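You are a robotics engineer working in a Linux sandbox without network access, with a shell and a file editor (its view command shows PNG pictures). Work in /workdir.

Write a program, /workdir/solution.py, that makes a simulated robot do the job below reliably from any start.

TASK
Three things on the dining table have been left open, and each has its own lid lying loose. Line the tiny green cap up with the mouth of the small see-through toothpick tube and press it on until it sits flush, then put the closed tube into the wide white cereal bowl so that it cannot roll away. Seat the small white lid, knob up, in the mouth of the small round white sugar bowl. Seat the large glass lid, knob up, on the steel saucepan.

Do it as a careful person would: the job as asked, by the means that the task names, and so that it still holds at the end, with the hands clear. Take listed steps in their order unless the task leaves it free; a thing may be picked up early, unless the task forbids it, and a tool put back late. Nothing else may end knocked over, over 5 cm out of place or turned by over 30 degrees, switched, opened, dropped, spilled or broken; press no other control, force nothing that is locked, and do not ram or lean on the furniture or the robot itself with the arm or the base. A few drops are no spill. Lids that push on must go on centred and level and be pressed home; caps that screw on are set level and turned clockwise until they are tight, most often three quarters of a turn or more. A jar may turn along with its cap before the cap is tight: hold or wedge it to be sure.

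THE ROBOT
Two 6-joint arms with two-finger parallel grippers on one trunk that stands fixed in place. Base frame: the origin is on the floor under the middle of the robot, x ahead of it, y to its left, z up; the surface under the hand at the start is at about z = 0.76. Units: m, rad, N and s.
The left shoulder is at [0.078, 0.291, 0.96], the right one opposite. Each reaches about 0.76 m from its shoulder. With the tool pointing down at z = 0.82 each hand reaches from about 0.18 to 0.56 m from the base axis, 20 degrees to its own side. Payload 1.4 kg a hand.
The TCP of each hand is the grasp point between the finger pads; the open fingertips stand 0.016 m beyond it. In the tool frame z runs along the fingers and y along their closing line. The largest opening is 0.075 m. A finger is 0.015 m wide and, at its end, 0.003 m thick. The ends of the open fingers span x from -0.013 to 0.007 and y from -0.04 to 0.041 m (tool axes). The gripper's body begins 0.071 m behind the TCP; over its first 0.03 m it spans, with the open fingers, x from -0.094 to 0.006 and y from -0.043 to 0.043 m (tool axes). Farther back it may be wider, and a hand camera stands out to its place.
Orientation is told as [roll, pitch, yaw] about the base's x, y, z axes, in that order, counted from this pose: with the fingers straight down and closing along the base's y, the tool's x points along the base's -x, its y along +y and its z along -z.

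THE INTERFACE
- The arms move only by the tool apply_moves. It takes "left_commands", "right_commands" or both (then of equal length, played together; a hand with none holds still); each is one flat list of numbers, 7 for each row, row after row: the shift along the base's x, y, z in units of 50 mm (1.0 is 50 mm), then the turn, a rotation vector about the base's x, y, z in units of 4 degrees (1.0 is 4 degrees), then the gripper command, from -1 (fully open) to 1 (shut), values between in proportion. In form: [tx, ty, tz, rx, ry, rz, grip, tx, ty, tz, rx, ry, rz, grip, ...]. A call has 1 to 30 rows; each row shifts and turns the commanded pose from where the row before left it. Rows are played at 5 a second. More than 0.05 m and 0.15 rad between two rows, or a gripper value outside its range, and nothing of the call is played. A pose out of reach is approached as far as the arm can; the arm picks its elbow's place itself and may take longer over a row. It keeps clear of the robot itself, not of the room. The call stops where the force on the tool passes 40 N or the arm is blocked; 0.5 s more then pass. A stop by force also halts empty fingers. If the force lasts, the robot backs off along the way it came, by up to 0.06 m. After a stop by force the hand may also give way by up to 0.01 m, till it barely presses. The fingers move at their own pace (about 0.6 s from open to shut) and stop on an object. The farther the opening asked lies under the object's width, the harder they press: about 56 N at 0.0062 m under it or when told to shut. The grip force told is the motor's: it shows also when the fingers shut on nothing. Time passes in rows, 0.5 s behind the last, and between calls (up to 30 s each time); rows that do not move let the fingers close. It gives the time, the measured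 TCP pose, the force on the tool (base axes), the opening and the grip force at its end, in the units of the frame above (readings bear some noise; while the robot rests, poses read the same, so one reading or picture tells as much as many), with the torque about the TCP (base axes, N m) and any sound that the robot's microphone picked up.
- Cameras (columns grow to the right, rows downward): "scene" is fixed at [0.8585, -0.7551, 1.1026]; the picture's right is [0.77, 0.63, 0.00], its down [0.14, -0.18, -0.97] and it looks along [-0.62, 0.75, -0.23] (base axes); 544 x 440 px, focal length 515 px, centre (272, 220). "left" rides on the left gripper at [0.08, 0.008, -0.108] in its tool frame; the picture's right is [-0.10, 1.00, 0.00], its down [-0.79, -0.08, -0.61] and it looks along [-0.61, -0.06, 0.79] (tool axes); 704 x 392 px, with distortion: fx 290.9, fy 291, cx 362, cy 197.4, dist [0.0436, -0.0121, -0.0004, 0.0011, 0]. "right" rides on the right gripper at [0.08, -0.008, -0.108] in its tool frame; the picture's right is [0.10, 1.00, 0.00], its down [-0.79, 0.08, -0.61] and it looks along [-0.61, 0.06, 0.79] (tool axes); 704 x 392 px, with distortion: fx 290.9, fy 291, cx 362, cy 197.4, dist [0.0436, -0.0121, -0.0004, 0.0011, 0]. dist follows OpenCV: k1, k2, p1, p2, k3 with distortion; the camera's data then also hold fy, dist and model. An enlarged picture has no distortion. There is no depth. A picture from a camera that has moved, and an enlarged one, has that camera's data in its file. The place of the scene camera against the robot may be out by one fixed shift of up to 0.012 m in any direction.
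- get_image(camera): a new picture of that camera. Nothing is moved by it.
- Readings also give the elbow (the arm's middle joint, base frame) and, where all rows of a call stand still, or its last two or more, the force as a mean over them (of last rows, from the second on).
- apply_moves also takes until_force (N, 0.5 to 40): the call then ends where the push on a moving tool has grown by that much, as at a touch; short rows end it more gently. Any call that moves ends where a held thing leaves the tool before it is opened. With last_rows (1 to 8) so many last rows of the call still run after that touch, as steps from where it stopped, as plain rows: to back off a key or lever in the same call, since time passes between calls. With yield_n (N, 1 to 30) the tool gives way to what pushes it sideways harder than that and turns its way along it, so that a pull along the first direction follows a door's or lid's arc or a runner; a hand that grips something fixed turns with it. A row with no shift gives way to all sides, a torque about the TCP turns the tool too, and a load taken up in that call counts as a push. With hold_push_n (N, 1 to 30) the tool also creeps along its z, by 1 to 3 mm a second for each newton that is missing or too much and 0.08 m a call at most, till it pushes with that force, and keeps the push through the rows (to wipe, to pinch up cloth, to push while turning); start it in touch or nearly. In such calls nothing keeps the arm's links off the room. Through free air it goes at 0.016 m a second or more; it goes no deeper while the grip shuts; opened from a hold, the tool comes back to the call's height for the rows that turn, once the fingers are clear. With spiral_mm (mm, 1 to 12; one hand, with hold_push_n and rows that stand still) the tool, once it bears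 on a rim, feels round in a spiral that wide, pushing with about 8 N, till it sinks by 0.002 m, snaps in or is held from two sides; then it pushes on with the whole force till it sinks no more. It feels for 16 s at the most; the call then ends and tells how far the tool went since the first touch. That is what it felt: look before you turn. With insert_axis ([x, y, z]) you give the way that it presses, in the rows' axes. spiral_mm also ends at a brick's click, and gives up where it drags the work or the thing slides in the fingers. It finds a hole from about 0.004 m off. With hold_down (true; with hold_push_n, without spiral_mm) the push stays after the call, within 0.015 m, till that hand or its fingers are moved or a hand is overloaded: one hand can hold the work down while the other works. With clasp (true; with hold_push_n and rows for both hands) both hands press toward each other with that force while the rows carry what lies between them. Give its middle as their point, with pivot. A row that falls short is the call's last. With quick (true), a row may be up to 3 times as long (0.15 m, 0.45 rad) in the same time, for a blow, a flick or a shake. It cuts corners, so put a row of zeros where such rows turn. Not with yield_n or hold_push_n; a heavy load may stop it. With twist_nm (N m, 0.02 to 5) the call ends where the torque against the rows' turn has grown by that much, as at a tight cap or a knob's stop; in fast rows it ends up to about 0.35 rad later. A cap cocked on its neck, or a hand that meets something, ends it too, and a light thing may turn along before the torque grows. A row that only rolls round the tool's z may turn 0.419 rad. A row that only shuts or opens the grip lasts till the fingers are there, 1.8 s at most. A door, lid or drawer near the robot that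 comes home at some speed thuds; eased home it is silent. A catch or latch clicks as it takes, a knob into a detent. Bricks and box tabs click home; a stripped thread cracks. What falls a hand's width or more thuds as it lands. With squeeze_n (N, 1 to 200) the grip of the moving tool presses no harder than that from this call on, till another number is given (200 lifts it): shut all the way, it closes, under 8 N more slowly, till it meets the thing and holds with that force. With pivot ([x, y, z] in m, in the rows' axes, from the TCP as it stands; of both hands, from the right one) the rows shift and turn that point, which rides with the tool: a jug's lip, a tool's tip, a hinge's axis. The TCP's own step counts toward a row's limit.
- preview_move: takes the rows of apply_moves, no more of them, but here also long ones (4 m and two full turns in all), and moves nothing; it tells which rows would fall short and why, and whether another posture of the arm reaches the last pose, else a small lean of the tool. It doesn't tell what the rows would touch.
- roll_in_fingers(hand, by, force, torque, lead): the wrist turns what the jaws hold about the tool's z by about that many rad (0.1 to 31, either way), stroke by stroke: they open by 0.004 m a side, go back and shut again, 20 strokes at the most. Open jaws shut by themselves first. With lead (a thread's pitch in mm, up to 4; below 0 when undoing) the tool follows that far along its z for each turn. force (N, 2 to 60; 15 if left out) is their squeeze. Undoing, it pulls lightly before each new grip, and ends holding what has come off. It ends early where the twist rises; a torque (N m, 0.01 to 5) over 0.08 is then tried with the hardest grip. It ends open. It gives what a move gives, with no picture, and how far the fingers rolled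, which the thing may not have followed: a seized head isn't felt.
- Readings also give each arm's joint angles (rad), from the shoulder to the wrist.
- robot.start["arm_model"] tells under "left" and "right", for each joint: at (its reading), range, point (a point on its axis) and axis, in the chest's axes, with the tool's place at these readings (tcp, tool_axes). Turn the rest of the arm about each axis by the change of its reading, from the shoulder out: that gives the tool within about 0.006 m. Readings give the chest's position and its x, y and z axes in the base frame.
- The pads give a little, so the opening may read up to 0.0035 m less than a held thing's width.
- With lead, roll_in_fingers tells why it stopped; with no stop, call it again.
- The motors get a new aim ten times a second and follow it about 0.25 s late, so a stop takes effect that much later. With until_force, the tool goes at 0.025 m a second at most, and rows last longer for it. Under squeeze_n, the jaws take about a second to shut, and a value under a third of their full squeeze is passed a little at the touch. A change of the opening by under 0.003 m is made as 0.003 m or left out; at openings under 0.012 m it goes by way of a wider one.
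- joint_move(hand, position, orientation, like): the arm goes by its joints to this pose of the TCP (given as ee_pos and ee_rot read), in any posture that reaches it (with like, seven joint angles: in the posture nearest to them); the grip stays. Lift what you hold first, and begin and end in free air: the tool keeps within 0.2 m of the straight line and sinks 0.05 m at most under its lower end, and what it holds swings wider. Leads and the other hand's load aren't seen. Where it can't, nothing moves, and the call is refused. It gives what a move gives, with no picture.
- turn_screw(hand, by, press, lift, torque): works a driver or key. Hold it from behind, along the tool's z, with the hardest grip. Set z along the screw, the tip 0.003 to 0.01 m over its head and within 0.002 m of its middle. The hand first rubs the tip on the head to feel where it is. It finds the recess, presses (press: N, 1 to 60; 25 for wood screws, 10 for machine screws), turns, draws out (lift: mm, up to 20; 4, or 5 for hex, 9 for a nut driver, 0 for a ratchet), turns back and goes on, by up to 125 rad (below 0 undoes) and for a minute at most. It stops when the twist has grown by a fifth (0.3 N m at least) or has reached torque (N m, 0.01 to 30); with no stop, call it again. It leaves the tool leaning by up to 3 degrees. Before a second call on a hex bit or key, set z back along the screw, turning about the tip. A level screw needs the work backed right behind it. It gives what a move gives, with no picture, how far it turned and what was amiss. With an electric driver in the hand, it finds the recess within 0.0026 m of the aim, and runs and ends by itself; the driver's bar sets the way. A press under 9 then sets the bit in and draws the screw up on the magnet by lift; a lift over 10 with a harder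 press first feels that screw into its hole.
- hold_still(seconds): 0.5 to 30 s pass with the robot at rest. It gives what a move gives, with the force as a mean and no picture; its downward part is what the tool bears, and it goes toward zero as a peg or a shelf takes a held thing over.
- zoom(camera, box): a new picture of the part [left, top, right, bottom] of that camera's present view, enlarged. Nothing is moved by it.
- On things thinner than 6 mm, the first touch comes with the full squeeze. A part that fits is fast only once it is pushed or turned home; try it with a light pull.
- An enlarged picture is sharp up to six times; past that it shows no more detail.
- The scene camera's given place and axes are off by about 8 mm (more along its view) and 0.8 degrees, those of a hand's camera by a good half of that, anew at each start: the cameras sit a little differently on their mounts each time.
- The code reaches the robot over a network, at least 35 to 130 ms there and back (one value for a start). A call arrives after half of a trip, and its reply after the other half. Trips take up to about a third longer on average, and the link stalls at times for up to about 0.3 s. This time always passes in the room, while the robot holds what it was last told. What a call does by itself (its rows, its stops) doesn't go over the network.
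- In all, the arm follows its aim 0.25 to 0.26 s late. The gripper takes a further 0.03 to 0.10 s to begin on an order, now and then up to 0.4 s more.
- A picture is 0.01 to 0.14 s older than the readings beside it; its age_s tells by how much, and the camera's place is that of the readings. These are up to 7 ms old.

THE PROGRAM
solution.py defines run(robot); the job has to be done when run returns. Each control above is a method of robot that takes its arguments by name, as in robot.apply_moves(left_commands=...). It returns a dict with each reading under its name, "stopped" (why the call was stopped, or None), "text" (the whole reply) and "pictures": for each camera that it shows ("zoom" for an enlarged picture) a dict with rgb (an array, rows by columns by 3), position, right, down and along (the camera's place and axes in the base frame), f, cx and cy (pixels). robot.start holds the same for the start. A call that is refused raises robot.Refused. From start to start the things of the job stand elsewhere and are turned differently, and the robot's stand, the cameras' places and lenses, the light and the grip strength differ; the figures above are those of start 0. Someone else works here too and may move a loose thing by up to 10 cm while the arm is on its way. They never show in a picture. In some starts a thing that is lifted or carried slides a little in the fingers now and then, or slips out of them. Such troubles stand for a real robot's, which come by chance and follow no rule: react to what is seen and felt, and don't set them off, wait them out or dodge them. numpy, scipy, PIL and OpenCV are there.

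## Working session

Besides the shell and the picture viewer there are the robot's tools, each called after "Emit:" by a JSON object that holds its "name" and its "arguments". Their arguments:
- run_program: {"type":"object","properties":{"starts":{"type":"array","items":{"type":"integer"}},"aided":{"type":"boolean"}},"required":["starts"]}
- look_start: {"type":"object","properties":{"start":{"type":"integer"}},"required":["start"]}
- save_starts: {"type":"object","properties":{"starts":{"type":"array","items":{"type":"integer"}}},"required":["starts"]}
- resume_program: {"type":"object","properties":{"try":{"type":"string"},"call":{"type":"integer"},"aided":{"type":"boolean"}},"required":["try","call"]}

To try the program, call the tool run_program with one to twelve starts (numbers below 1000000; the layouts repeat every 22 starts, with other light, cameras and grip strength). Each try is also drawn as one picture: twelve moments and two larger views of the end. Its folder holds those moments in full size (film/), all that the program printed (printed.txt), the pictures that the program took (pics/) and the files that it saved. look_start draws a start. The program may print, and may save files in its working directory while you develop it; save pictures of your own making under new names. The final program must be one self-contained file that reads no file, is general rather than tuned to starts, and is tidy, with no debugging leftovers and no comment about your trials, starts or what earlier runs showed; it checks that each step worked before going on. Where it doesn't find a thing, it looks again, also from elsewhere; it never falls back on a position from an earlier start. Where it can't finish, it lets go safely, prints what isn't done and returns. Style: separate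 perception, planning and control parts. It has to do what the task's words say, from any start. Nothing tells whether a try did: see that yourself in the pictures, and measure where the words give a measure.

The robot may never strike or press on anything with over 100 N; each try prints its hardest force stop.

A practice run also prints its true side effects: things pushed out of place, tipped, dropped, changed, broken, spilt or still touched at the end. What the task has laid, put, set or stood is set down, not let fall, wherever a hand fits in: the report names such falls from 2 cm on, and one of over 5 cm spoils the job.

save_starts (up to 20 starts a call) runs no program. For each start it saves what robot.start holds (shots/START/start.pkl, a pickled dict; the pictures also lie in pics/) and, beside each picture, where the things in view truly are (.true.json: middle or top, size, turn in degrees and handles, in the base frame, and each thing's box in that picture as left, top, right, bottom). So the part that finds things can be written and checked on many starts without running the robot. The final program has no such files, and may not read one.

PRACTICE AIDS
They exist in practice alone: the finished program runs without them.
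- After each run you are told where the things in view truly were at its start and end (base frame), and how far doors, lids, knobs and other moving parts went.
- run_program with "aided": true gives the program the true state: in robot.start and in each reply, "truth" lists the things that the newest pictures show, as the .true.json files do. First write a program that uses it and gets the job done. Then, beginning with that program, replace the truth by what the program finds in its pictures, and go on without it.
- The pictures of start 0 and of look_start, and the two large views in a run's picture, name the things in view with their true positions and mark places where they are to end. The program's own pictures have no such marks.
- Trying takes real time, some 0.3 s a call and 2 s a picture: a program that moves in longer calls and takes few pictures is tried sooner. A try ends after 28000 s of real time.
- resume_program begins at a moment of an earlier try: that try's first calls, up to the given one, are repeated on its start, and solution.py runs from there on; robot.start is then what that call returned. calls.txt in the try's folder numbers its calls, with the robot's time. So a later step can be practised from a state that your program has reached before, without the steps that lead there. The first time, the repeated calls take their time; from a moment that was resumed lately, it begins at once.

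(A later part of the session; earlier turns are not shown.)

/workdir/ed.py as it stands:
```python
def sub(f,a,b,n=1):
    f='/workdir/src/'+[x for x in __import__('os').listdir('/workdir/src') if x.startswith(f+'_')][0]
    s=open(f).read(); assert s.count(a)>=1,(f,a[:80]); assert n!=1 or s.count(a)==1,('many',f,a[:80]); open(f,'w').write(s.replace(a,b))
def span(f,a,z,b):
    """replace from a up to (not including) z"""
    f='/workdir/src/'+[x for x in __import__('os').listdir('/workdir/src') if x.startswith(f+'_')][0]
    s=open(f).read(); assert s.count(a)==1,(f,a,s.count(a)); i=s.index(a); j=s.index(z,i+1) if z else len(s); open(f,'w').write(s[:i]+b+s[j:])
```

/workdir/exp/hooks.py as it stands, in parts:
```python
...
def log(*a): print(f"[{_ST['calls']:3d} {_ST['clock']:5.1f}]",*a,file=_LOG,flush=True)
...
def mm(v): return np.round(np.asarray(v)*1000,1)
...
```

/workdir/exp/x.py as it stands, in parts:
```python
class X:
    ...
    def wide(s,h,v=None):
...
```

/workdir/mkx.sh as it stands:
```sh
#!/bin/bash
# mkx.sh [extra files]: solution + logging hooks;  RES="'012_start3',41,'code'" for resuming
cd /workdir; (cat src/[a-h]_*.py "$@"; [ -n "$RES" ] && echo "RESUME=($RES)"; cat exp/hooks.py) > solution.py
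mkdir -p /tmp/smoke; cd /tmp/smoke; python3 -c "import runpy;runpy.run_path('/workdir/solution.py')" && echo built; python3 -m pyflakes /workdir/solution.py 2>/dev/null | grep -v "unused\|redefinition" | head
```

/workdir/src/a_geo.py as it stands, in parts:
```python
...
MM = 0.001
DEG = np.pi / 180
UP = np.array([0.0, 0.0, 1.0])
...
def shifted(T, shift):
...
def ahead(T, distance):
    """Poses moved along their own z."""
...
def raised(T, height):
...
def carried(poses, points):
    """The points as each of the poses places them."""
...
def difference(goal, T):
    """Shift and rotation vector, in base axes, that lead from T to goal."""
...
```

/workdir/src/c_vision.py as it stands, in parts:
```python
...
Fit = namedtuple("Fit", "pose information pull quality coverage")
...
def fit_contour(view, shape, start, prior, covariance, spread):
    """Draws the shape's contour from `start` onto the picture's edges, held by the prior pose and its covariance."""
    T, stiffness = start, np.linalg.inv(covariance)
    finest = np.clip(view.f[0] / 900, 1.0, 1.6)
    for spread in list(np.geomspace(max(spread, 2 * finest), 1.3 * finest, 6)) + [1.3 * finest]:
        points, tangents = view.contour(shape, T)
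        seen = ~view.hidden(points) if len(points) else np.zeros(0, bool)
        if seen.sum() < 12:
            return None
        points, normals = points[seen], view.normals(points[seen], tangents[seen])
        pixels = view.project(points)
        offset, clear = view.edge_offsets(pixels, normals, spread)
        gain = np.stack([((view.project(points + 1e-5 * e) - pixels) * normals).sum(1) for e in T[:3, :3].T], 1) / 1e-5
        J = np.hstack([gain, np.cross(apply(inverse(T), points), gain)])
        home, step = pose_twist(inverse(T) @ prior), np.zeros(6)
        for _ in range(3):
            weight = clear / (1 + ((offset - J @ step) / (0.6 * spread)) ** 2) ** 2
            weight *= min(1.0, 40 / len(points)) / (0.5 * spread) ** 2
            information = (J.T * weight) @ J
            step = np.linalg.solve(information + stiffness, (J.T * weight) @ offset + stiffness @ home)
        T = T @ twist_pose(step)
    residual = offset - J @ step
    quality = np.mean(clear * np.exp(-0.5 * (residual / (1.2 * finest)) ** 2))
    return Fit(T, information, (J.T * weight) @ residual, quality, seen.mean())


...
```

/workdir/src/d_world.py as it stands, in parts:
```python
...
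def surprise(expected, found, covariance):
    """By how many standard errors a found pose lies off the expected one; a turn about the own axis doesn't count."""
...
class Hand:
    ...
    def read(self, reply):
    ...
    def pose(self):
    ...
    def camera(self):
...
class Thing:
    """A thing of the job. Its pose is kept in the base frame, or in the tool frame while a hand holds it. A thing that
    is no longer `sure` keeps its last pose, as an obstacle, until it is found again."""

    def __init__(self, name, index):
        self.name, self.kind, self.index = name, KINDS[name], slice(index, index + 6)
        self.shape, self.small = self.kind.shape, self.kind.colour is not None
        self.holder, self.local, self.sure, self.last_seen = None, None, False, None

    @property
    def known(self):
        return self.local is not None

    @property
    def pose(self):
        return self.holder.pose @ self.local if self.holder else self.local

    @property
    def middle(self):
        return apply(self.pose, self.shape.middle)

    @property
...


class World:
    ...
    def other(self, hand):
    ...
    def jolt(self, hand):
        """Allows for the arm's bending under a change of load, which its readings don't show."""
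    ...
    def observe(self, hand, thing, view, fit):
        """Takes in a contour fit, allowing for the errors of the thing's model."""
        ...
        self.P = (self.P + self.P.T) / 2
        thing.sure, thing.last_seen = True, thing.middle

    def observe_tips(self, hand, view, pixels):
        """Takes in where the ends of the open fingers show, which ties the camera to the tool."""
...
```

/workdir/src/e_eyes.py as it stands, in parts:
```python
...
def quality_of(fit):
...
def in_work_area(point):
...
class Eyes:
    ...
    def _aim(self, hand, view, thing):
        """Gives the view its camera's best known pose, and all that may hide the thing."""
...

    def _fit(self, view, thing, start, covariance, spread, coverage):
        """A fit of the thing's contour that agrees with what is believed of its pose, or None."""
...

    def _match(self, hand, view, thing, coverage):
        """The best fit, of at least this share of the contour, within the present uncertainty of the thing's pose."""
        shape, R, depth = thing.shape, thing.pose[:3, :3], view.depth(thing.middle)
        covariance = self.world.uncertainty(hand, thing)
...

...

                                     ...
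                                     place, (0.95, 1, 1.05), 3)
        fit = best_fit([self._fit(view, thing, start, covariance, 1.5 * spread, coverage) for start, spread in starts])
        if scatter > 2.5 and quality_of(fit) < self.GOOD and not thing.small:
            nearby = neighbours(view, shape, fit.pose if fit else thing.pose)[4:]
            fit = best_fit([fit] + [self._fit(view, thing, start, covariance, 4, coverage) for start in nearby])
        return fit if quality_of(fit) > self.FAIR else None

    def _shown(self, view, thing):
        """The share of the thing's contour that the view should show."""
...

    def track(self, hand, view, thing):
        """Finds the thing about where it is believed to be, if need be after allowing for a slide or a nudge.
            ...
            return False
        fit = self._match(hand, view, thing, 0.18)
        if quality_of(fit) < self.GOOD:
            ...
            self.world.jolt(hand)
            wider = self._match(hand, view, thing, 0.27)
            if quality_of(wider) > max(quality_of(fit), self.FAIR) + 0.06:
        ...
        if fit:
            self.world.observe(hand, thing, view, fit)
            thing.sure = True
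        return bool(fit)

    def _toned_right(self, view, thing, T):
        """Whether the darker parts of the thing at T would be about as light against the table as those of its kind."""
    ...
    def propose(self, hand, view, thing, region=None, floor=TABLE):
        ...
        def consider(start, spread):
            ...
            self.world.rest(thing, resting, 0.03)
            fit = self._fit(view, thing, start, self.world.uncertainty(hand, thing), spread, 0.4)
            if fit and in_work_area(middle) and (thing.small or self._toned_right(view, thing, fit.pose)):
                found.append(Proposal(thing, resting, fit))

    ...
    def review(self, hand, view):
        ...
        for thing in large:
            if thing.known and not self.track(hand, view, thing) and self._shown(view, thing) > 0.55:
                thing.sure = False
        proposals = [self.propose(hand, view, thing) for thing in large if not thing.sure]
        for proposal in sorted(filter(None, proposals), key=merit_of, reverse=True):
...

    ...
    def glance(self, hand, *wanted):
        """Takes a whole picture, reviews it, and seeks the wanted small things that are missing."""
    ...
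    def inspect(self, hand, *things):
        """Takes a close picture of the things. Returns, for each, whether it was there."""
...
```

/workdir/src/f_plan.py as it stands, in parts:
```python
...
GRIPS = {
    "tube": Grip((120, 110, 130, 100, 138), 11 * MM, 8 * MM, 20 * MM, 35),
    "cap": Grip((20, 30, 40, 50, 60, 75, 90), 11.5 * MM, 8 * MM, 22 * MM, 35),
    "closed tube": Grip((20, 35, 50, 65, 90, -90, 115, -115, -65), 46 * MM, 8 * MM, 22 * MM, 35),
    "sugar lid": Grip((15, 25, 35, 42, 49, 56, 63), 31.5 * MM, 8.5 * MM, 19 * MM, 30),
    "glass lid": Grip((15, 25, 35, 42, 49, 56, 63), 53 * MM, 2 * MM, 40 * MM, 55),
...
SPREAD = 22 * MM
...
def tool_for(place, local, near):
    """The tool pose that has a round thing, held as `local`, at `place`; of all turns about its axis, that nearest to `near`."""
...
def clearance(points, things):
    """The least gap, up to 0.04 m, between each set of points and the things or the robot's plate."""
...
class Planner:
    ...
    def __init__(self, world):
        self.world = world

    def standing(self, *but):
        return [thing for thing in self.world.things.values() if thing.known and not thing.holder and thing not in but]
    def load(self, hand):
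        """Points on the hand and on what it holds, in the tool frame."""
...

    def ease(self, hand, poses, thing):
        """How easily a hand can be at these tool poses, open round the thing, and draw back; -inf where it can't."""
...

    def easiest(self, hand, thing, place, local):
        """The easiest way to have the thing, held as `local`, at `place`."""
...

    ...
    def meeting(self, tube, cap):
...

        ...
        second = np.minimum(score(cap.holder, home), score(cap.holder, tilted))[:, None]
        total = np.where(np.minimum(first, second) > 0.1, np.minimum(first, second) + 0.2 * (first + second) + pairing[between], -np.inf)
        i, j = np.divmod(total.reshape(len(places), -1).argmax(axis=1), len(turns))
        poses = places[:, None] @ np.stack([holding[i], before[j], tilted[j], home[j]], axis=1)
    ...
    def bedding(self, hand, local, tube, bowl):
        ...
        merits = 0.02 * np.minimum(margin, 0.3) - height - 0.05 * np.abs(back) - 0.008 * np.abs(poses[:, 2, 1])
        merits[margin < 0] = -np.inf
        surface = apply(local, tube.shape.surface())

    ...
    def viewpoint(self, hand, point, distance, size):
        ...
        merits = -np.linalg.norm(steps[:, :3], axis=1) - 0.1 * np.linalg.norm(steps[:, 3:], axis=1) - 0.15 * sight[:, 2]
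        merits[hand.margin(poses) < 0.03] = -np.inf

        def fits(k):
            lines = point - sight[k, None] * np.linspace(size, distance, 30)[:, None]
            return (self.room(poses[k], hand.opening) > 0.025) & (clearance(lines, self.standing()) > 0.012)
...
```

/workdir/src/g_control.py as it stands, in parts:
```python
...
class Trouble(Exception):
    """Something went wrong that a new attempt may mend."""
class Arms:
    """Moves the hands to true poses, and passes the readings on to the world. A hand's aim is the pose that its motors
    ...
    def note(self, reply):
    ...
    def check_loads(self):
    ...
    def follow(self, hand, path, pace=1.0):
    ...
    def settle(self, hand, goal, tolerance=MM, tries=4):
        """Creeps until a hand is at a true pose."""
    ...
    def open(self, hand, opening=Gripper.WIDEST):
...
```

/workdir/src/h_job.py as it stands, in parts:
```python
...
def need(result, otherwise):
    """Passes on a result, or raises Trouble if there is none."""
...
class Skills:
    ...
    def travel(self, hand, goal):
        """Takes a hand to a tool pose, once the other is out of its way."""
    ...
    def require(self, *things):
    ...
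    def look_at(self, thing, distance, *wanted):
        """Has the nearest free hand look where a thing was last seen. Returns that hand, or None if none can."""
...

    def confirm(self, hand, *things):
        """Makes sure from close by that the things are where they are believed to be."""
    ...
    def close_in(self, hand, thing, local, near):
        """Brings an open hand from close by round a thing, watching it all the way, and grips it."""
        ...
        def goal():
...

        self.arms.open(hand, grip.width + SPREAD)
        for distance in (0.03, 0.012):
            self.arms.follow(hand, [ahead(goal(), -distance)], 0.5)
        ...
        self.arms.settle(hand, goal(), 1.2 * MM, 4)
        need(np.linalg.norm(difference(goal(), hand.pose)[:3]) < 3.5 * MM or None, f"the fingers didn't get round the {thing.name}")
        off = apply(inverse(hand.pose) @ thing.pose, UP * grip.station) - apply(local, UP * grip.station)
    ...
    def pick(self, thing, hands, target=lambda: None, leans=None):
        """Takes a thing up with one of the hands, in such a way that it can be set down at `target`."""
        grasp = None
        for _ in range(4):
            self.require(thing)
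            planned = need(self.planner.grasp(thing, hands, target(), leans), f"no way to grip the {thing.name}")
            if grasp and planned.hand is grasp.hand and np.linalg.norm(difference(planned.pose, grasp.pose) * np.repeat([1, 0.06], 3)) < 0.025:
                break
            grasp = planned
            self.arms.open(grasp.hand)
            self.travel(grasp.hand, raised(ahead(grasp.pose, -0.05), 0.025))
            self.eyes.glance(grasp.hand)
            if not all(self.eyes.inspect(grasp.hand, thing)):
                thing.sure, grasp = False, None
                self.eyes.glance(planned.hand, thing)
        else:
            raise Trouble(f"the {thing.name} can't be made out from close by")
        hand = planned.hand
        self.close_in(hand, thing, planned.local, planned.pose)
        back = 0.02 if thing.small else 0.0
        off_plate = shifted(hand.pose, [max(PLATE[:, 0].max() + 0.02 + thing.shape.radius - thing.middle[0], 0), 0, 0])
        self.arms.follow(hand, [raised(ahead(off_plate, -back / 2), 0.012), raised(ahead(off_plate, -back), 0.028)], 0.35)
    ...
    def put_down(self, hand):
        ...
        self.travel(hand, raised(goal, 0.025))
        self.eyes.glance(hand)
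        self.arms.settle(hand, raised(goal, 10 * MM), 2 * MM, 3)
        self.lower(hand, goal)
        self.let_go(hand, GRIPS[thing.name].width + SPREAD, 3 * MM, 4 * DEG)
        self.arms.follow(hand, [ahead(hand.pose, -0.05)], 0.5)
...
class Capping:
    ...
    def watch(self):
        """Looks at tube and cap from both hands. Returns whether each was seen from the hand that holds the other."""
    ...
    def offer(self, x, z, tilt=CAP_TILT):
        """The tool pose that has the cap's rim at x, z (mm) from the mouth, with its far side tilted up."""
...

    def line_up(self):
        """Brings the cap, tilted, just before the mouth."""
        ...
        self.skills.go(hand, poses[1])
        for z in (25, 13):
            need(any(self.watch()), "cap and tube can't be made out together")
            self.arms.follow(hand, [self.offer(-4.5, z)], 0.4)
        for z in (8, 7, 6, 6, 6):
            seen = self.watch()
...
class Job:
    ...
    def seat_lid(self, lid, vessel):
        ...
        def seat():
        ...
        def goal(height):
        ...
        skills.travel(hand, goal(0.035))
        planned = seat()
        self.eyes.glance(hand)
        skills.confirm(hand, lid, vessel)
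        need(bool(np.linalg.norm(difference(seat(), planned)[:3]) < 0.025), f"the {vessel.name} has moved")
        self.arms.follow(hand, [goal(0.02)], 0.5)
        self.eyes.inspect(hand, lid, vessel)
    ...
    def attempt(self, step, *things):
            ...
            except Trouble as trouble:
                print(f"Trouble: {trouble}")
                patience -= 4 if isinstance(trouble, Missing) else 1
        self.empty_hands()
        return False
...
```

```bash
cd /workdir && python3 - <<'EOF'
exec(open('ed.py').read())
# coverage is part of a fit's quality
sub('c','''    quality = np.mean(clear * np.exp(-0.5 * (residual / (1.2 * finest)) ** 2))
    return Fit(T, information, (J.T * weight) @ residual, quality, seen.mean())''','''    quality = np.mean(clear * np.exp(-0.5 * (residual / (1.2 * finest)) ** 2)) - 1.5 * max(0.3 - seen.mean(), 0)
    return Fit(T, information, (J.T * weight) @ residual, quality, seen.mean())''')
span('e','    def _fit(self','        shape, R, depth','''    def _fit(self, view, thing, start, covariance, spread):
        """A fit of the thing's contour that agrees with what is believed of its pose, or None."""
        fit = fit_contour(view, thing.shape, start, thing.pose, covariance, spread)
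        if quality_of(fit) > self.POOR and surprise(thing.pose, fit.pose, covariance) < 4.5:
            return fit

    def _match(self, hand, view, thing):
        """The best fit within the present uncertainty of the thing's pose."""
''')
sub('e','1.5 * spread, coverage)','1.5 * spread)')
sub('e','covariance, 4, coverage)','covariance, 4)')
sub('e','self._match(hand, view, thing, 0.18)','self._match(hand, view, thing)')
sub('e','self._match(hand, view, thing, 0.27)','self._match(hand, view, thing)')
sub('e','''thing), spread, 0.4)
            if fit and in_work_area(middle) and (thing.small or self._toned_right(view, thing, fit.pose)):''','''thing), spread)
            if fit and fit.coverage > 0.4 and in_work_area(middle) and (thing.small or self._toned_right(view, thing, fit.pose)):''')
sub('e','''    def track(self, hand, view, thing):''','''    def in_sight(self, hand, thing):
        """Whether enough of a thing should show to the hand's camera."""
        self._aim(hand, self.wide[hand], thing)
        return self._shown(self.wide[hand], thing) > 0.35

    def track(self, hand, view, thing):''')
sub('e','''            if thing.known and not self.track(hand, view, thing) and self._shown(view, thing) > 0.55:
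                thing.sure = False
''','''            if thing.known and not self.track(hand, view, thing) and thing.sure and self._shown(view, thing) > 0.55:
                thing.sure, thing.strayed = False, True
''')
sub('d','''        self.holder, self.local, self.sure, self.last_seen = None, None, False, None
''','''        self.holder = self.local = self.last_seen = None
        self.sure = self.strayed = False
''')
sub('d','''    is no longer `sure` keeps its last pose, as an obstacle, until it is found again."""''','''    is no longer `sure` keeps its last pose, as an obstacle, until it is found again; one that has `strayed` was missed
    at its place and hasn't been looked for since."""''')
sub('d','''        thing.sure, thing.last_seen = True, thing.middle

    def observe_tips''','''        thing.sure, thing.strayed, thing.last_seen = True, False, thing.middle

    def observe_tips''')
sub('e','''            self.world.observe(hand, thing, view, fit)
            thing.sure = True
''','''            self.world.observe(hand, thing, view, fit)
''')
# planning
sub('f','''        self.world = world

    def standing''','''        self.world, self.mishaps = world, []

    def note_mishap(self):
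        self.mishaps += [hand.pose for hand in self.world.hands.values()]

    def wariness(self, poses):
        """How many attempts have gone wrong near each of these tool poses, so that the next one can differ."""
        return sum((np.linalg.norm(poses[..., :3, 3] - T[:3, 3], axis=-1) < 0.1)
                   & (np.sum(poses[..., :3, :3] * T[:3, :3], axis=(-2, -1)) > 1 + 2 * np.cos(20 * DEG)) for T in self.mishaps)

    def standing''')
span('f','    def ease(self','    def easiest(','''    def room_round(self, poses, thing):
        """How freely a hand that is open round a thing fits at these tool poses and on its way back (m)."""
        return np.min([self.room(T, GRIPS[thing.name].width + SPREAD, thing) for T in (poses, ahead(poses, -0.035))], axis=0)

    def ease(self, hand, poses, thing):
        """How easily a hand can be at these tool poses, open round the thing and with it in view, and draw back from
        there; -inf where it can't."""
        margin = np.min([hand.margin(T) for T in (poses, ahead(poses, -0.06), raised(poses, 0.04))], axis=0)
        slope, ease = np.abs(poses[:, 2, 1]), np.full(len(poses), -np.inf)
        kept = (margin > 0) & (slope < 0.3)
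        if kept.any():
            poses, margin, slope = poses[kept], margin[kept], slope[kept]
            sight = carried(poses, np.linspace(hand.mount[:3, 3], UP * 0.03, 24))
            room, past_plate = self.room_round(poses, thing), clearance(sight, [])
            past_things = clearance(sight[:, :-4], self.standing(thing))
            merit = (np.minimum(margin, 0.4) + 0.1 * margin - slope + 15 * np.minimum(room, 0.02) + 8 * (past_plate - 0.04)
                     + 20 * np.minimum(past_things - 0.015, 0) - 0.15 * self.wariness(poses))
            ease[kept] = np.where((room > 7.5 * MM) & (past_plate > 0.015), merit, -np.inf)
        return ease

    def still_good(self, grasp, thing, place):
        """Whether a grasp holds good now that the thing is, or is to be, at `place`."""
        now = tool_for(place, grasp.local, grasp.pose)
        step = difference(now, grasp.pose)
        return bool(np.linalg.norm(step[:3]) < 0.025 and np.linalg.norm(step[3:]) < 20 * DEG
                    and grasp.hand.margin(now) > -0.03 and self.room_round(now[None], thing)[0] > 6 * MM)

''')
sub('f','''        total = np.where(np.minimum(first, second) > 0.1, np.minimum(first, second) + 0.2 * (first + second) + pairing[between], -np.inf)
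''','''        wary = sum(self.wariness(places[:, None] @ tools)[index] for tools, index in ((holding, np.s_[..., None]), (tilted, np.s_[:, None])))
        least = np.minimum(first, second)
        total = np.where(least > 0.1, least + 0.2 * (first + second) + pairing[between] - 0.1 * wary, -np.inf)
''')
sub('f','''        return sum((np.linalg.norm(poses[..., :3, 3] - T[:3, 3], axis=-1) < 0.1)
                   & (np.sum(poses[..., :3, :3] * T[:3, :3], axis=(-2, -1)) > 1 + 2 * np.cos(20 * DEG)) for T in self.mishaps)
''','''        mishaps = np.reshape(self.mishaps, (-1, 4, 4))
        near = np.linalg.norm(poses[..., None, :3, 3] - mishaps[:, :3, 3], axis=-1) < 0.1
        alike = np.einsum("...ij,kij->...k", poses[..., :3, :3], mishaps[:, :3, :3]) > 1 + 2 * np.cos(20 * DEG)
        return (near & alike).sum(axis=-1)
''')
sub('f','''        wary = sum(self.wariness(places[:, None] @ tools)[index] for tools, index in ((holding, np.s_[..., None]), (tilted, np.s_[:, None])))
''','''        wary = self.wariness(places[:, None] @ holding)[:, :, None] + self.wariness(places[:, None] @ tilted)[:, None]
''')
sub('f','''        merits[margin < 0] = -np.inf
        surface''','''        merits -= 0.005 * self.wariness(poses)
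        merits[margin < 0] = -np.inf
        surface''')
sub('f','''        merits[hand.margin(poses) < 0.03] = -np.inf

        def fits(k):
            lines''','''        merits -= 0.1 * self.wariness(poses)
        merits[hand.margin(poses) < 0.03] = -np.inf

        def fits(k):
            lines''')
# skills
sub('h','''    def confirm(self, hand, *things):''','''    def catch_up(self):
        """Looks for the things that have left their places, as they may now stand in the way."""
        for thing in self.things.values():
            if thing.strayed:
                self.look_at(thing, 0.3)
                thing.strayed = False

    def confirm(self, hand, *things):''')
span('h','''        self.arms.open(hand, grip.width + SPREAD)
        for distance''','''        need(np.linalg.norm(difference(goal()''','''        def watch():
            if self.eyes.in_sight(hand, thing):
                self.confirm(hand, thing)

        self.arms.open(hand, grip.width + SPREAD)
        for distance in (0.03, 0.012):
            self.arms.follow(hand, [ahead(goal(), -distance)], 0.5)
            watch()
        self.arms.settle(hand, goal(), 1.5 * MM, 3)
        watch()
        self.arms.settle(hand, goal(), 1.2 * MM, 4)
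''')
span('h','''        grasp = None
        for _ in range(4):''','''        back = 0.02 if thing.small''','''        for _ in range(4):
            self.catch_up()
            self.require(thing)
            grasp = need(self.planner.grasp(thing, hands, target(), leans), f"no way to grip the {thing.name}")
            hand = grasp.hand
            self.arms.open(hand)
            self.travel(hand, raised(ahead(grasp.pose, -0.05), 0.025))
            self.eyes.glance(hand)
            if not all(self.eyes.inspect(hand, thing)):
                thing.sure = False
                self.planner.note_mishap()
                self.eyes.glance(hand, thing)
            elif self.planner.still_good(grasp, thing, thing.pose) and not any(other.strayed for other in self.things.values()):
                break
        else:
            raise Trouble(f"the {thing.name} can't be made out from close by")
        self.close_in(hand, thing, grasp.local, grasp.pose)
''')
sub('h','''        planned = seat()
        self.eyes.glance(hand)
        skills.confirm(hand, lid, vessel)
        need(bool(np.linalg.norm(difference(seat(), planned)[:3]) < 0.025), f"the {vessel.name} has moved")
''','''        self.eyes.glance(hand)
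        skills.confirm(hand, lid, vessel)
        need(self.planner.still_good(way, lid, seat()), f"things have moved at the {vessel.name}")
''')
sub('h','''        for z in (25, 13):
            need(any(self.watch()), "cap and tube can't be made out together")
            self.arms.follow(hand, [self.offer(-4.5, z)], 0.4)
''','''        for z in (25, 13):
            self.make_out()
            self.arms.follow(hand, [self.offer(-4.5, z)], 0.4)
''')
sub('h','''    def line_up(self):''','''    def make_out(self):
        """Gets one hand's load into the other's view, moving the cap from side to side if fingers hide it."""
        hand, across = self.cap.holder, self.tube.holder.pose[:3, 1]
        for shift in (0.01, -0.02, 0.01):
            if any(self.watch()):
                return
            self.arms.follow(hand, [shifted(hand.pose, across * shift)], 0.4)
            for own in self.skills.hands:
                self.world.jolt(own)
        need(any(self.watch()), "cap and tube can't be made out together")

    def line_up(self):''')
sub('h','''                print(f"Trouble: {trouble}")
''','''                print(f"Trouble: {trouble}")
                self.planner.note_mishap()
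''')
EOF
./mkx.sh; cat t27.py; time python3 t27.py | tail -25
```

```text
built
exec(open('/workdir/lib.py').read())
for n in range(22):
    st=start_of(n); W=World(st); P=Planner(W); tr=truth_of(n)
    for k,T in tr.items(): W.rest(W.things[k],T,0.002)
    out=[]
    for lid,v in (('sugar lid','sugar bowl'),('glass lid','saucepan')):
        if lid not in tr or v not in tr: out.append('?'); continue
        g=P.grasp(W.things[lid],list(W.hands.values()),along_axis(tr[v][:3,3]+UP*SEATS[lid]))
        out.append(f"{g.hand.side[0]}{np.degrees(np.arctan2(-g.local[0,2],-g.local[2,2])):.0f}:{g.merit:.2f}" if g else 'NONE')
    print(n,*out,end=' | ')
0 r25:0.73 l25:0.73 | 1 r49:0.64 l56:0.50 | 2 r35:0.70 l25:0.72 | 3 r49:0.63 l49:0.64 | 4 r35:0.72 l42:0.68 | 5 r42:0.67 l42:0.66 | 6 r25:0.74 l25:0.72 | 7 r42:0.68 l35:0.69 | 8 r42:0.67 l42:0.66 | 9 r35:0.71 l42:0.68 | 10 r35:0.69 l25:0.72 | 11 r35:0.70 l49:0.64 | 12 r42:0.68 l35:0.70 | 13 r25:0.74 l25:0.72 | 14 r35:0.71 l25:0.72 | 15 r35:0.70 l35:0.69 | 16 r42:0.68 l35:0.69 | 17 r25:0.75 l25:0.71 | 18 r42:0.66 l49:0.64 | 19 r35:0.74 l49:0.63 | 20 r42:0.66 l35:0.69 | 21 r35:0.70 l35:0.69 | 
real	0m15.064s
user	0m14.652s
sys	0m0.491s
```

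```bash
cd /workdir && for d in runs/01[0-9]_*; do if grep -q "left the tool\|slipped" $d/log.txt 2>/dev/null; then b=$(basename $d); echo "== $b"; n=$(./lg $b "left the tool|slipped" | head -1 | sed 's/^\[\([0-9]*\).*/\1/'); ./lg $b "mv|slipped" 150 $((n-4)) $((n+1)); fi; done; echo; for d in runs/01[89]_*; do b=$(basename $d); ./lg $b "track . (cap|tube|closed tube|sugar lid|glass lid) OK" 200 | python3 -c "
import sys,re
for l in sys.stdin:
    m=re.search(r'track (\w) ([a-z ]+) OK.*in \[(.*?)\] ([\d.]+) at \[(.*?)\]',l)
    if m and float(m.group(4))>4 : print('$b',l[:130].strip())
"; done | head -30
```

```text
== 018_start7
[128 232.1] mv r2 [413 -121 803] F[-4 -2 1] o41.3 off [0.1 0.2 0.7] 0.1
[129 234.5] mv r3 [416 -120 805] F[-2 -1 1] o18.5 {'squeeze_n': 30} 
[130 236.3] mv r6 [417 -120 834] F[1 0 -4] o18.5 off [2 0.1 1.1] 0.3
[132 239.1] mv r30 [420 -118 920] F[0 0 -1] o0.0 stopped in row 4 (right hand): the held thing left the tool; the commanded pose is now the measured o
[133 240.7] !! TROUBLE in seat_lid the sugar lid slipped out of the fingers
== 018_start8
[143 252.4] mv l2 [419 239 811] F[-4 1 2] o61.9 off [-1.1 -0.2 -2.5] 0.3
[144 253.6] mv l3 [421 239 814] F[0 -1 -2] o61.9 off [0.3 -0.3 0.3] 0.2
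[146 255.2] mv l3 [421 239 814] F[0 0 -1] o40.3 {'squeeze_n': 55} 
[147 257.0] mv l6 [430 236 852] F[1 -1 -1] o0.0 stopped in row 5 (left hand): the held thing left the tool; the commanded pose is now the measured one
[148 258.6] !! TROUBLE in pick the glass lid slipped out of the fingers
== 019_start15
[139 254.4] mv l3 [309 223 810] F[-2 0 1] o39.9 {'squeeze_n': 55} 
[140 256.2] mv l6 [309 222 840] F[-1 0 -6] o39.9 off [-0.3 -0.2 2.4] 0.2
[142 258.6] mv l30 [314 223 917] F[0 1 0] o0.0 stopped in row 4 (left hand): the held thing left the tool; the commanded pose is now the measured one 
[143 260.2] !! TROUBLE in seat_lid the glass lid slipped out of the fingers
== 019_start20
[140 271.8] mv l3 [369 280 810] F[-2 0 1] o63.0 off [-1.2 -0.1 -2 ] 0.4
[141 273.0] mv l3 [372 280 814] F[0 0 -1] o63.0 off [1.8 -0.2 2 ] 0.4
[142 274.3] mv l3 [371 281 812] F[0 -1 2] o63.0 off [0.1 1 0.2] 0.3
[143 275.7] mv l3 [370 281 811] F[0 0 2] o40.1 {'squeeze_n': 55} 
[144 278.2] mv l7 [378 279 846] F[1 0 -3] o0.0 stopped in row 7 (left hand): the held thing left the tool; the commanded pose is now the measured one 
[145 279.8] !! TROUBLE in pick the glass lid slipped out of the fingers

018_start8 [125 215.5] #100 track r sugar lid OK f291 q[0.8 0.8] c0.73 in [0.5 -1.9 1.1] 4.2 at [659 -337 835] ax [0.03 0 1 ] err [-14.8 -9.1
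```

```bash
cd /workdir && cat > mkf.py <<'EOF'
# mkf.py "start:thing:n" ... : writes exp/faults.py (dev only: lets go of a thing after the n-th move that follows its grip)
import sys,pickle
F={}
for a in sys.argv[1:]:
    n,th,k=a.split(':'); st=pickle.load(open(f'/workdir/shots/{n}/start.pkl','rb'))
    F[tuple(round(x,3) for x in list(st['left_ee_pos'])+list(st['right_ee_pos']))]=(th,int(k))
open('/workdir/exp/faults.py','w').write(f'''

LIMIT,TROUBLES=1000,9
_FAULTS={F!r}
_pl=Arms.play
def _play(s,tables,*a,**k):
    _pl(s,tables,*a,**k)
    if 'fault' not in _ST:
        here=np.r_[_ST['start']['left_ee_pos'],_ST['start']['right_ee_pos']]
        _ST['fault']=next((list(v) for key,v in _FAULTS.items() if np.abs(here-key).max()<0.002),None)
    f=_ST['fault']
    if f and s.world.things[f[0]].holder in tables and any(tables.values()):
        f[1]-=1; hand=s.world.things[f[0]].holder
        if f[1]==0:
            log('** DROP',f[0],mm(s.world.things[f[0]].middle)); print('dev drop',f[0],mm(s.world.things[f[0]].middle).round())
            s.note(s.robot.apply_moves(**{{hand.side+'_commands':([0.0]*6+[-0.6])*4+([0.0]*6+[1.0])*6}})); s.check_loads()
Arms.play=_play
''')
EOF
python3 mkf.py 22:cap:1 23:tube:1 24:cap:3 25:tube:2 "26:closed tube:1" 27:cap:5 "28:sugar lid:2" "29:glass lid:2" && ./mkx.sh exp/faults.py
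```

```text
built
```

Emit:
{"name": "run_program", "arguments": {"starts": [13,19,22,23,24,25,26,27,28,29], "aided": true}}

```text
start 13: the program ran to its end; ended at 387 s after 177 calls; force stops 0; side effects: none; picture: runs/020_start13/film.png
truly, at the start (base frame, m): sugar bowl lid middle [0.393, -0.291, 0.778], turned 173.0 degrees; sugar bowl middle [0.556, -0.285, 0.792], turned 123.0 degrees; toothpick tube middle [0.425, -0.101, 0.77], turned 90.0 degrees; cereal bowl middle [0.53, -0.11, 0.794], turned 90.0 degrees; saucepan lid middle [0.252, 0.089, 0.789], turned -175.0 degrees; saucepan middle [0.53, 0.213, 0.809], turned 90.0 degrees; lid middle [0.4, -0.01, 0.769], turned 90.0 degrees
truly, at the end (base frame, m): sugar bowl lid middle [0.558, -0.284, 0.836], turned -141.0 degrees; sugar bowl middle [0.557, -0.284, 0.792], turned 123.0 degrees; toothpick tube middle [0.531, -0.111, 0.793], turned 98.0 degrees; cereal bowl middle [0.53, -0.11, 0.794], turned 90.0 degrees; saucepan lid middle [0.524, 0.133, 0.879], turned -134.0 degrees; saucepan middle [0.53, 0.213, 0.809], turned 90.0 degrees; lid middle [0.531, -0.111, 0.813], turned 81.0 degrees
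Trouble: the glass lid isn't where it was
All done.

start 19: the program ran to its end; ended at 340 s after 164 calls; force stops 0; side effects: none; picture: runs/020_start19/film.png
truly, at the start (base frame, m): sugar bowl lid middle [0.52, -0.26, 0.778], turned 90.0 degrees; sugar bowl middle [0.535, -0.146, 0.792], turned 12.0 degrees; toothpick tube middle [0.575, -0.051, 0.77], turned 90.0 degrees; cereal bowl middle [0.68, -0.06, 0.794], turned 90.0 degrees; saucepan lid middle [0.434, 0.293, 0.789], turned -79.0 degrees; saucepan middle [0.68, 0.263, 0.809], turned 90.0 degrees; lid middle [0.55, 0.04, 0.769], turned 90.0 degrees
truly, at the end (base frame, m): sugar bowl lid middle [0.536, -0.146, 0.836], turned 98.0 degrees; sugar bowl middle [0.535, -0.146, 0.792], turned 12.0 degrees; toothpick tube middle [0.685, -0.061, 0.779], turned 65.0 degrees; cereal bowl middle [0.68, -0.06, 0.794], turned 90.0 degrees; saucepan lid middle [0.68, 0.181, 0.875], turned -139.0 degrees; saucepan middle [0.68, 0.263, 0.809], turned 90.0 degrees
All done.

start 22: the program ran to its end; ended at 392 s after 209 calls; force stops 0; side effects: none; picture: runs/020_start22/film.png
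truly, at the start (base frame, m): sugar bowl lid middle [0.385, -0.093, 0.778], turned 175.0 degrees; sugar bowl middle [0.589, -0.281, 0.792], turned 4.0 degrees; toothpick tube middle [0.425, -0.001, 0.77], turned 90.0 degrees; cereal bowl middle [0.53, -0.01, 0.794], turned 90.0 degrees; saucepan lid middle [0.327, 0.269, 0.789], turned 7.0 degrees; saucepan middle [0.53, 0.313, 0.809], turned 90.0 degrees; lid middle [0.4, 0.09, 0.769], turned 90.0 degrees; lid middle [0.5, -0.755, 0.997], turned 90.0 degrees; orange flask middle [0.5, -0.755, 0.884], turned 90.0 degrees
truly, at the end (base frame, m): sugar bowl lid middle [0.59, -0.282, 0.836], turned -164.0 degrees; sugar bowl middle [0.59, -0.281, 0.792], turned 4.0 degrees; toothpick tube middle [0.53, -0.011, 0.779], turned 73.0 degrees; cereal bowl middle [0.53, -0.01, 0.794], turned 90.0 degrees; saucepan lid middle [0.529, 0.229, 0.875], turned 63.0 degrees; saucepan middle [0.53, 0.313, 0.809], turned 90.0 degrees; lid middle [0.51, -0.005, 0.779], turned 73.0 degrees
dev drop cap [394.  98. 815.]
Trouble: the cap slipped out of the fingers
Trouble: the glass lid doesn't sit right
All done.

start 23: the program ran to its end; ended at 482 s after 201 calls; force stops 0; side effects: none; picture: runs/020_start23/film.png
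truly, at the start (base frame, m): sugar bowl lid middle [0.529, -0.14, 0.778], turned -9.0 degrees; sugar bowl middle [0.691, -0.2, 0.792], turned -160.0 degrees; toothpick tube middle [0.625, 0.0, 0.77], turned 90.0 degrees; cereal bowl middle [0.75, -0.031, 0.794], turned 95.0 degrees; saucepan lid middle [0.474, 0.249, 0.789], turned 32.0 degrees; saucepan middle [0.73, 0.314, 0.809], turned 90.0 degrees; lid middle [0.6, 0.09, 0.769], turned 90.0 degrees
truly, at the end (base frame, m): sugar bowl lid middle [0.694, -0.198, 0.836], turned -53.0 degrees; sugar bowl middle [0.693, -0.199, 0.792], turned -160.0 degrees; cereal bowl middle [0.75, -0.031, 0.794], turned 95.0 degrees; saucepan lid middle [0.732, 0.231, 0.875], turned 74.0 degrees; saucepan middle [0.732, 0.314, 0.809], turned 90.0 degrees
dev drop tube [610.  -2. 810.]
Trouble: the tube slipped out of the fingers
All done.

start 24: the program ran to its end; ended at 339 s after 186 calls; force stops 0; side effects: none; picture: runs/020_start24/film.png
truly, at the start (base frame, m): sugar bowl lid middle [0.391, -0.123, 0.778], turned 54.0 degrees; sugar bowl middle [0.625, -0.208, 0.792], turned 174.0 degrees; toothpick tube middle [0.475, 0.049, 0.77], turned 90.0 degrees; cereal bowl middle [0.58, 0.04, 0.794], turned 90.0 degrees; saucepan lid middle [0.297, 0.252, 0.789], turned -171.0 degrees; saucepan middle [0.58, 0.363, 0.809], turned 90.0 degrees; lid middle [0.45, 0.14, 0.769], turned 90.0 degrees
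truly, at the end (base frame, m): sugar bowl lid middle [0.626, -0.208, 0.836], turned -18.0 degrees; sugar bowl middle [0.625, -0.208, 0.792], turned 174.0 degrees; toothpick tube middle [0.579, 0.039, 0.779], turned 79.0 degrees; cereal bowl middle [0.58, 0.04, 0.794], turned 90.0 degrees; saucepan lid middle [0.581, 0.282, 0.875], turned 135.0 degrees; saucepan middle [0.581, 0.365, 0.809], turned 90.0 degrees; lid middle [0.55, -0.705, 0.997], turned 90.0 degrees; lid middle [0.559, 0.043, 0.779], turned 79.0 degrees
dev drop cap [434. 243. 814.]
Trouble: the cap slipped out of the fingers
All done.

start 25: the program ran to its end; ended at 474 s after 224 calls; force stops 0; side effects: none; picture: runs/020_start25/film.png
truly, at the start (base frame, m): sugar bowl lid middle [0.513, -0.09, 0.778], turned -104.0 degrees; sugar bowl middle [0.702, -0.194, 0.792], turned 102.0 degrees; toothpick tube middle [0.575, -0.001, 0.77], turned 90.0 degrees; cereal bowl middle [0.68, -0.01, 0.794], turned 90.0 degrees; saucepan lid middle [0.422, 0.258, 0.789], turned 86.0 degrees; saucepan middle [0.68, 0.313, 0.809], turned 90.0 degrees; lid middle [0.55, 0.09, 0.769], turned 90.0 degrees
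truly, at the end (base frame, m): sugar bowl lid middle [0.704, -0.194, 0.836], turned -143.0 degrees; sugar bowl middle [0.702, -0.194, 0.792], turned 102.0 degrees; toothpick tube middle [0.681, -0.007, 0.779], turned -117.0 degrees; cereal bowl middle [0.68, -0.01, 0.794], turned 90.0 degrees; saucepan lid middle [0.681, 0.23, 0.875], turned 132.0 degrees; saucepan middle [0.68, 0.313, 0.809], turned 90.0 degrees
dev drop tube [520.  16. 830.]
Trouble: the tube slipped out of the fingers
Trouble: the sugar lid doesn't sit right
All done.

start 26: the program ran to its end; ended at 290 s after 157 calls; force stops 0; side effects: none; picture: runs/020_start26/film.png
truly, at the start (base frame, m): sugar bowl lid middle [0.483, -0.141, 0.778], turned -162.0 degrees; sugar bowl middle [0.613, -0.265, 0.792], turned -174.0 degrees; toothpick tube middle [0.525, -0.001, 0.77], turned 90.0 degrees; cereal bowl middle [0.63, -0.01, 0.794], turned 90.0 degrees; saucepan lid middle [0.417, 0.307, 0.789], turned -95.0 degrees; saucepan middle [0.63, 0.313, 0.809], turned 90.0 degrees; lid middle [0.5, 0.09, 0.769], turned 90.0 degrees; lid middle [0.6, -0.755, 0.997], turned 90.0 degrees
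truly, at the end (base frame, m): sugar bowl lid middle [0.613, -0.266, 0.836], turned -129.0 degrees; sugar bowl middle [0.613, -0.265, 0.792], turned -174.0 degrees; toothpick tube middle [0.632, -0.014, 0.779], turned 87.0 degrees; cereal bowl middle [0.63, -0.01, 0.794], turned 90.0 degrees; saucepan lid middle [0.631, 0.229, 0.875], turned -157.0 degrees; saucepan middle [0.63, 0.313, 0.809], turned 90.0 degrees
dev drop closed tube [632.  -4. 877.]
Trouble: the closed tube slipped out of the fingers
All done.

start 27: the program ran to its end; ended at 837 s after 471 calls; force stops 0; side effects: none; picture: runs/020_start27/film.png
truly, at the start (base frame, m): sugar bowl lid middle [0.437, -0.338, 0.778], turned 15.0 degrees; sugar bowl middle [0.661, -0.392, 0.792], turned -10.0 degrees; toothpick tube middle [0.525, -0.101, 0.77], turned 90.0 degrees; cereal bowl middle [0.648, -0.099, 0.794], turned -180.0 degrees; saucepan lid middle [0.372, 0.094, 0.789], turned 180.0 degrees; saucepan middle [0.63, 0.213, 0.809], turned 90.0 degrees; lid middle [0.5, -0.01, 0.769], turned 90.0 degrees
truly, at the end (base frame, m): sugar bowl lid middle [0.663, -0.392, 0.836], turned 68.0 degrees; sugar bowl middle [0.662, -0.392, 0.792], turned -10.0 degrees; toothpick tube middle [0.449, -0.035, 0.77], turned 89.0 degrees; cereal bowl middle [0.648, -0.099, 0.794], turned -180.0 degrees; saucepan lid middle [0.63, 0.131, 0.875], turned -107.0 degrees; saucepan middle [0.63, 0.213, 0.809], turned 90.0 degrees; lid middle [0.392, -0.035, 0.769], turned 78.0 degrees
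dev drop cap [439. -64. 827.]
Trouble: the cap slipped out of the fingers
Trouble: no way to grip the cap
Trouble: no way to grip the cap
Trouble: no way to grip the cap
Trouble: no way to grip the cap
Trouble: no way to grip the cap
Trouble: no way to grip the cap
Trouble: no way to grip the cap
Trouble: the glass lid doesn't sit right
Trouble: no way to grip the cap
dev limit

start 28: the program ran to its end; ended at 392 s after 174 calls; force stops 0; side effects: none; picture: runs/020_start28/film.png
truly, at the start (base frame, m): sugar bowl lid middle [0.35, -0.129, 0.778], turned 102.0 degrees; sugar bowl middle [0.563, -0.239, 0.792], turned 132.0 degrees; toothpick tube middle [0.475, 0.049, 0.77], turned 90.0 degrees; cereal bowl middle [0.58, 0.04, 0.794], turned 90.0 degrees; saucepan lid middle [0.332, 0.264, 0.789], turned -6.0 degrees; saucepan middle [0.58, 0.363, 0.809], turned 90.0 degrees; lid middle [0.45, 0.14, 0.769], turned 90.0 degrees
truly, at the end (base frame, m): sugar bowl lid middle [0.559, -0.239, 0.841], turned 131.0 degrees; sugar bowl middle [0.563, -0.239, 0.792], turned 132.0 degrees; toothpick tube middle [0.577, 0.039, 0.779], turned 32.0 degrees; cereal bowl middle [0.58, 0.04, 0.794], turned 90.0 degrees; saucepan lid middle [0.58, 0.28, 0.875], turned -1.0 degrees; saucepan middle [0.58, 0.363, 0.809], turned 90.0 degrees; lid middle [0.567, 0.057, 0.779], turned 32.0 degrees
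dev drop sugar lid [ 569. -229.  873.]
Trouble: the sugar lid slipped out of the fingers
Trouble: no way to grip the sugar lid
Trouble: no way to grip the sugar lid
Trouble: no way to grip the sugar lid
Trouble: no way to grip the sugar lid
Trouble: no way to grip the sugar lid
Trouble: no way to grip the sugar lid
Trouble: no way to grip the sugar lid
Trouble: no way to grip the sugar lid
Trouble: no way to grip the sugar lid
Trouble: no way to grip the sugar lid
Trouble: no way to grip the sugar lid
Trouble: no way to grip the sugar lid
Trouble: no way to grip the sugar lid
Trouble: no way to grip the sugar lid
Trouble: no way to grip the sugar lid
dev limit

start 29: the program ran to its end; ended at 637 s after 287 calls; force stops 0; side effects: none; picture: runs/020_start29/film.png
truly, at the start (base frame, m): sugar bowl lid middle [0.418, -0.12, 0.778], turned 4.0 degrees; sugar bowl middle [0.651, -0.185, 0.792], turned 135.0 degrees; toothpick tube middle [0.525, 0.049, 0.77], turned 90.0 degrees; cereal bowl middle [0.63, 0.04, 0.794], turned 90.0 degrees; saucepan lid middle [0.379, 0.284, 0.789], turned 104.0 degrees; saucepan middle [0.63, 0.363, 0.809], turned 90.0 degrees; lid middle [0.5, 0.14, 0.769], turned 90.0 degrees; lid middle [0.6, -0.705, 0.997], turned 90.0 degrees; orange flask middle [0.6, -0.705, 0.884], turned 90.0 degrees
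truly, at the end (base frame, m): sugar bowl lid middle [0.653, -0.184, 0.836], turned -127.0 degrees; sugar bowl middle [0.652, -0.184, 0.792], turned 135.0 degrees; toothpick tube middle [0.629, 0.041, 0.779], turned 80.0 degrees; cereal bowl middle [0.63, 0.04, 0.794], turned 90.0 degrees; saucepan lid middle [0.619, 0.278, 0.879], turned 132.0 degrees; saucepan middle [0.63, 0.363, 0.809], turned 90.0 degrees; lid middle [0.608, 0.045, 0.779], turned 80.0 degrees
Trouble: the sugar lid doesn't sit right
Trouble: the sugar lid doesn't sit right
dev drop glass lid [636. 266. 909.]
Trouble: the glass lid isn't where it was
Trouble: the glass lid slipped out of the fingers
Trouble: can't find the glass lid
Trouble: can't find the glass lid
dev limit
```

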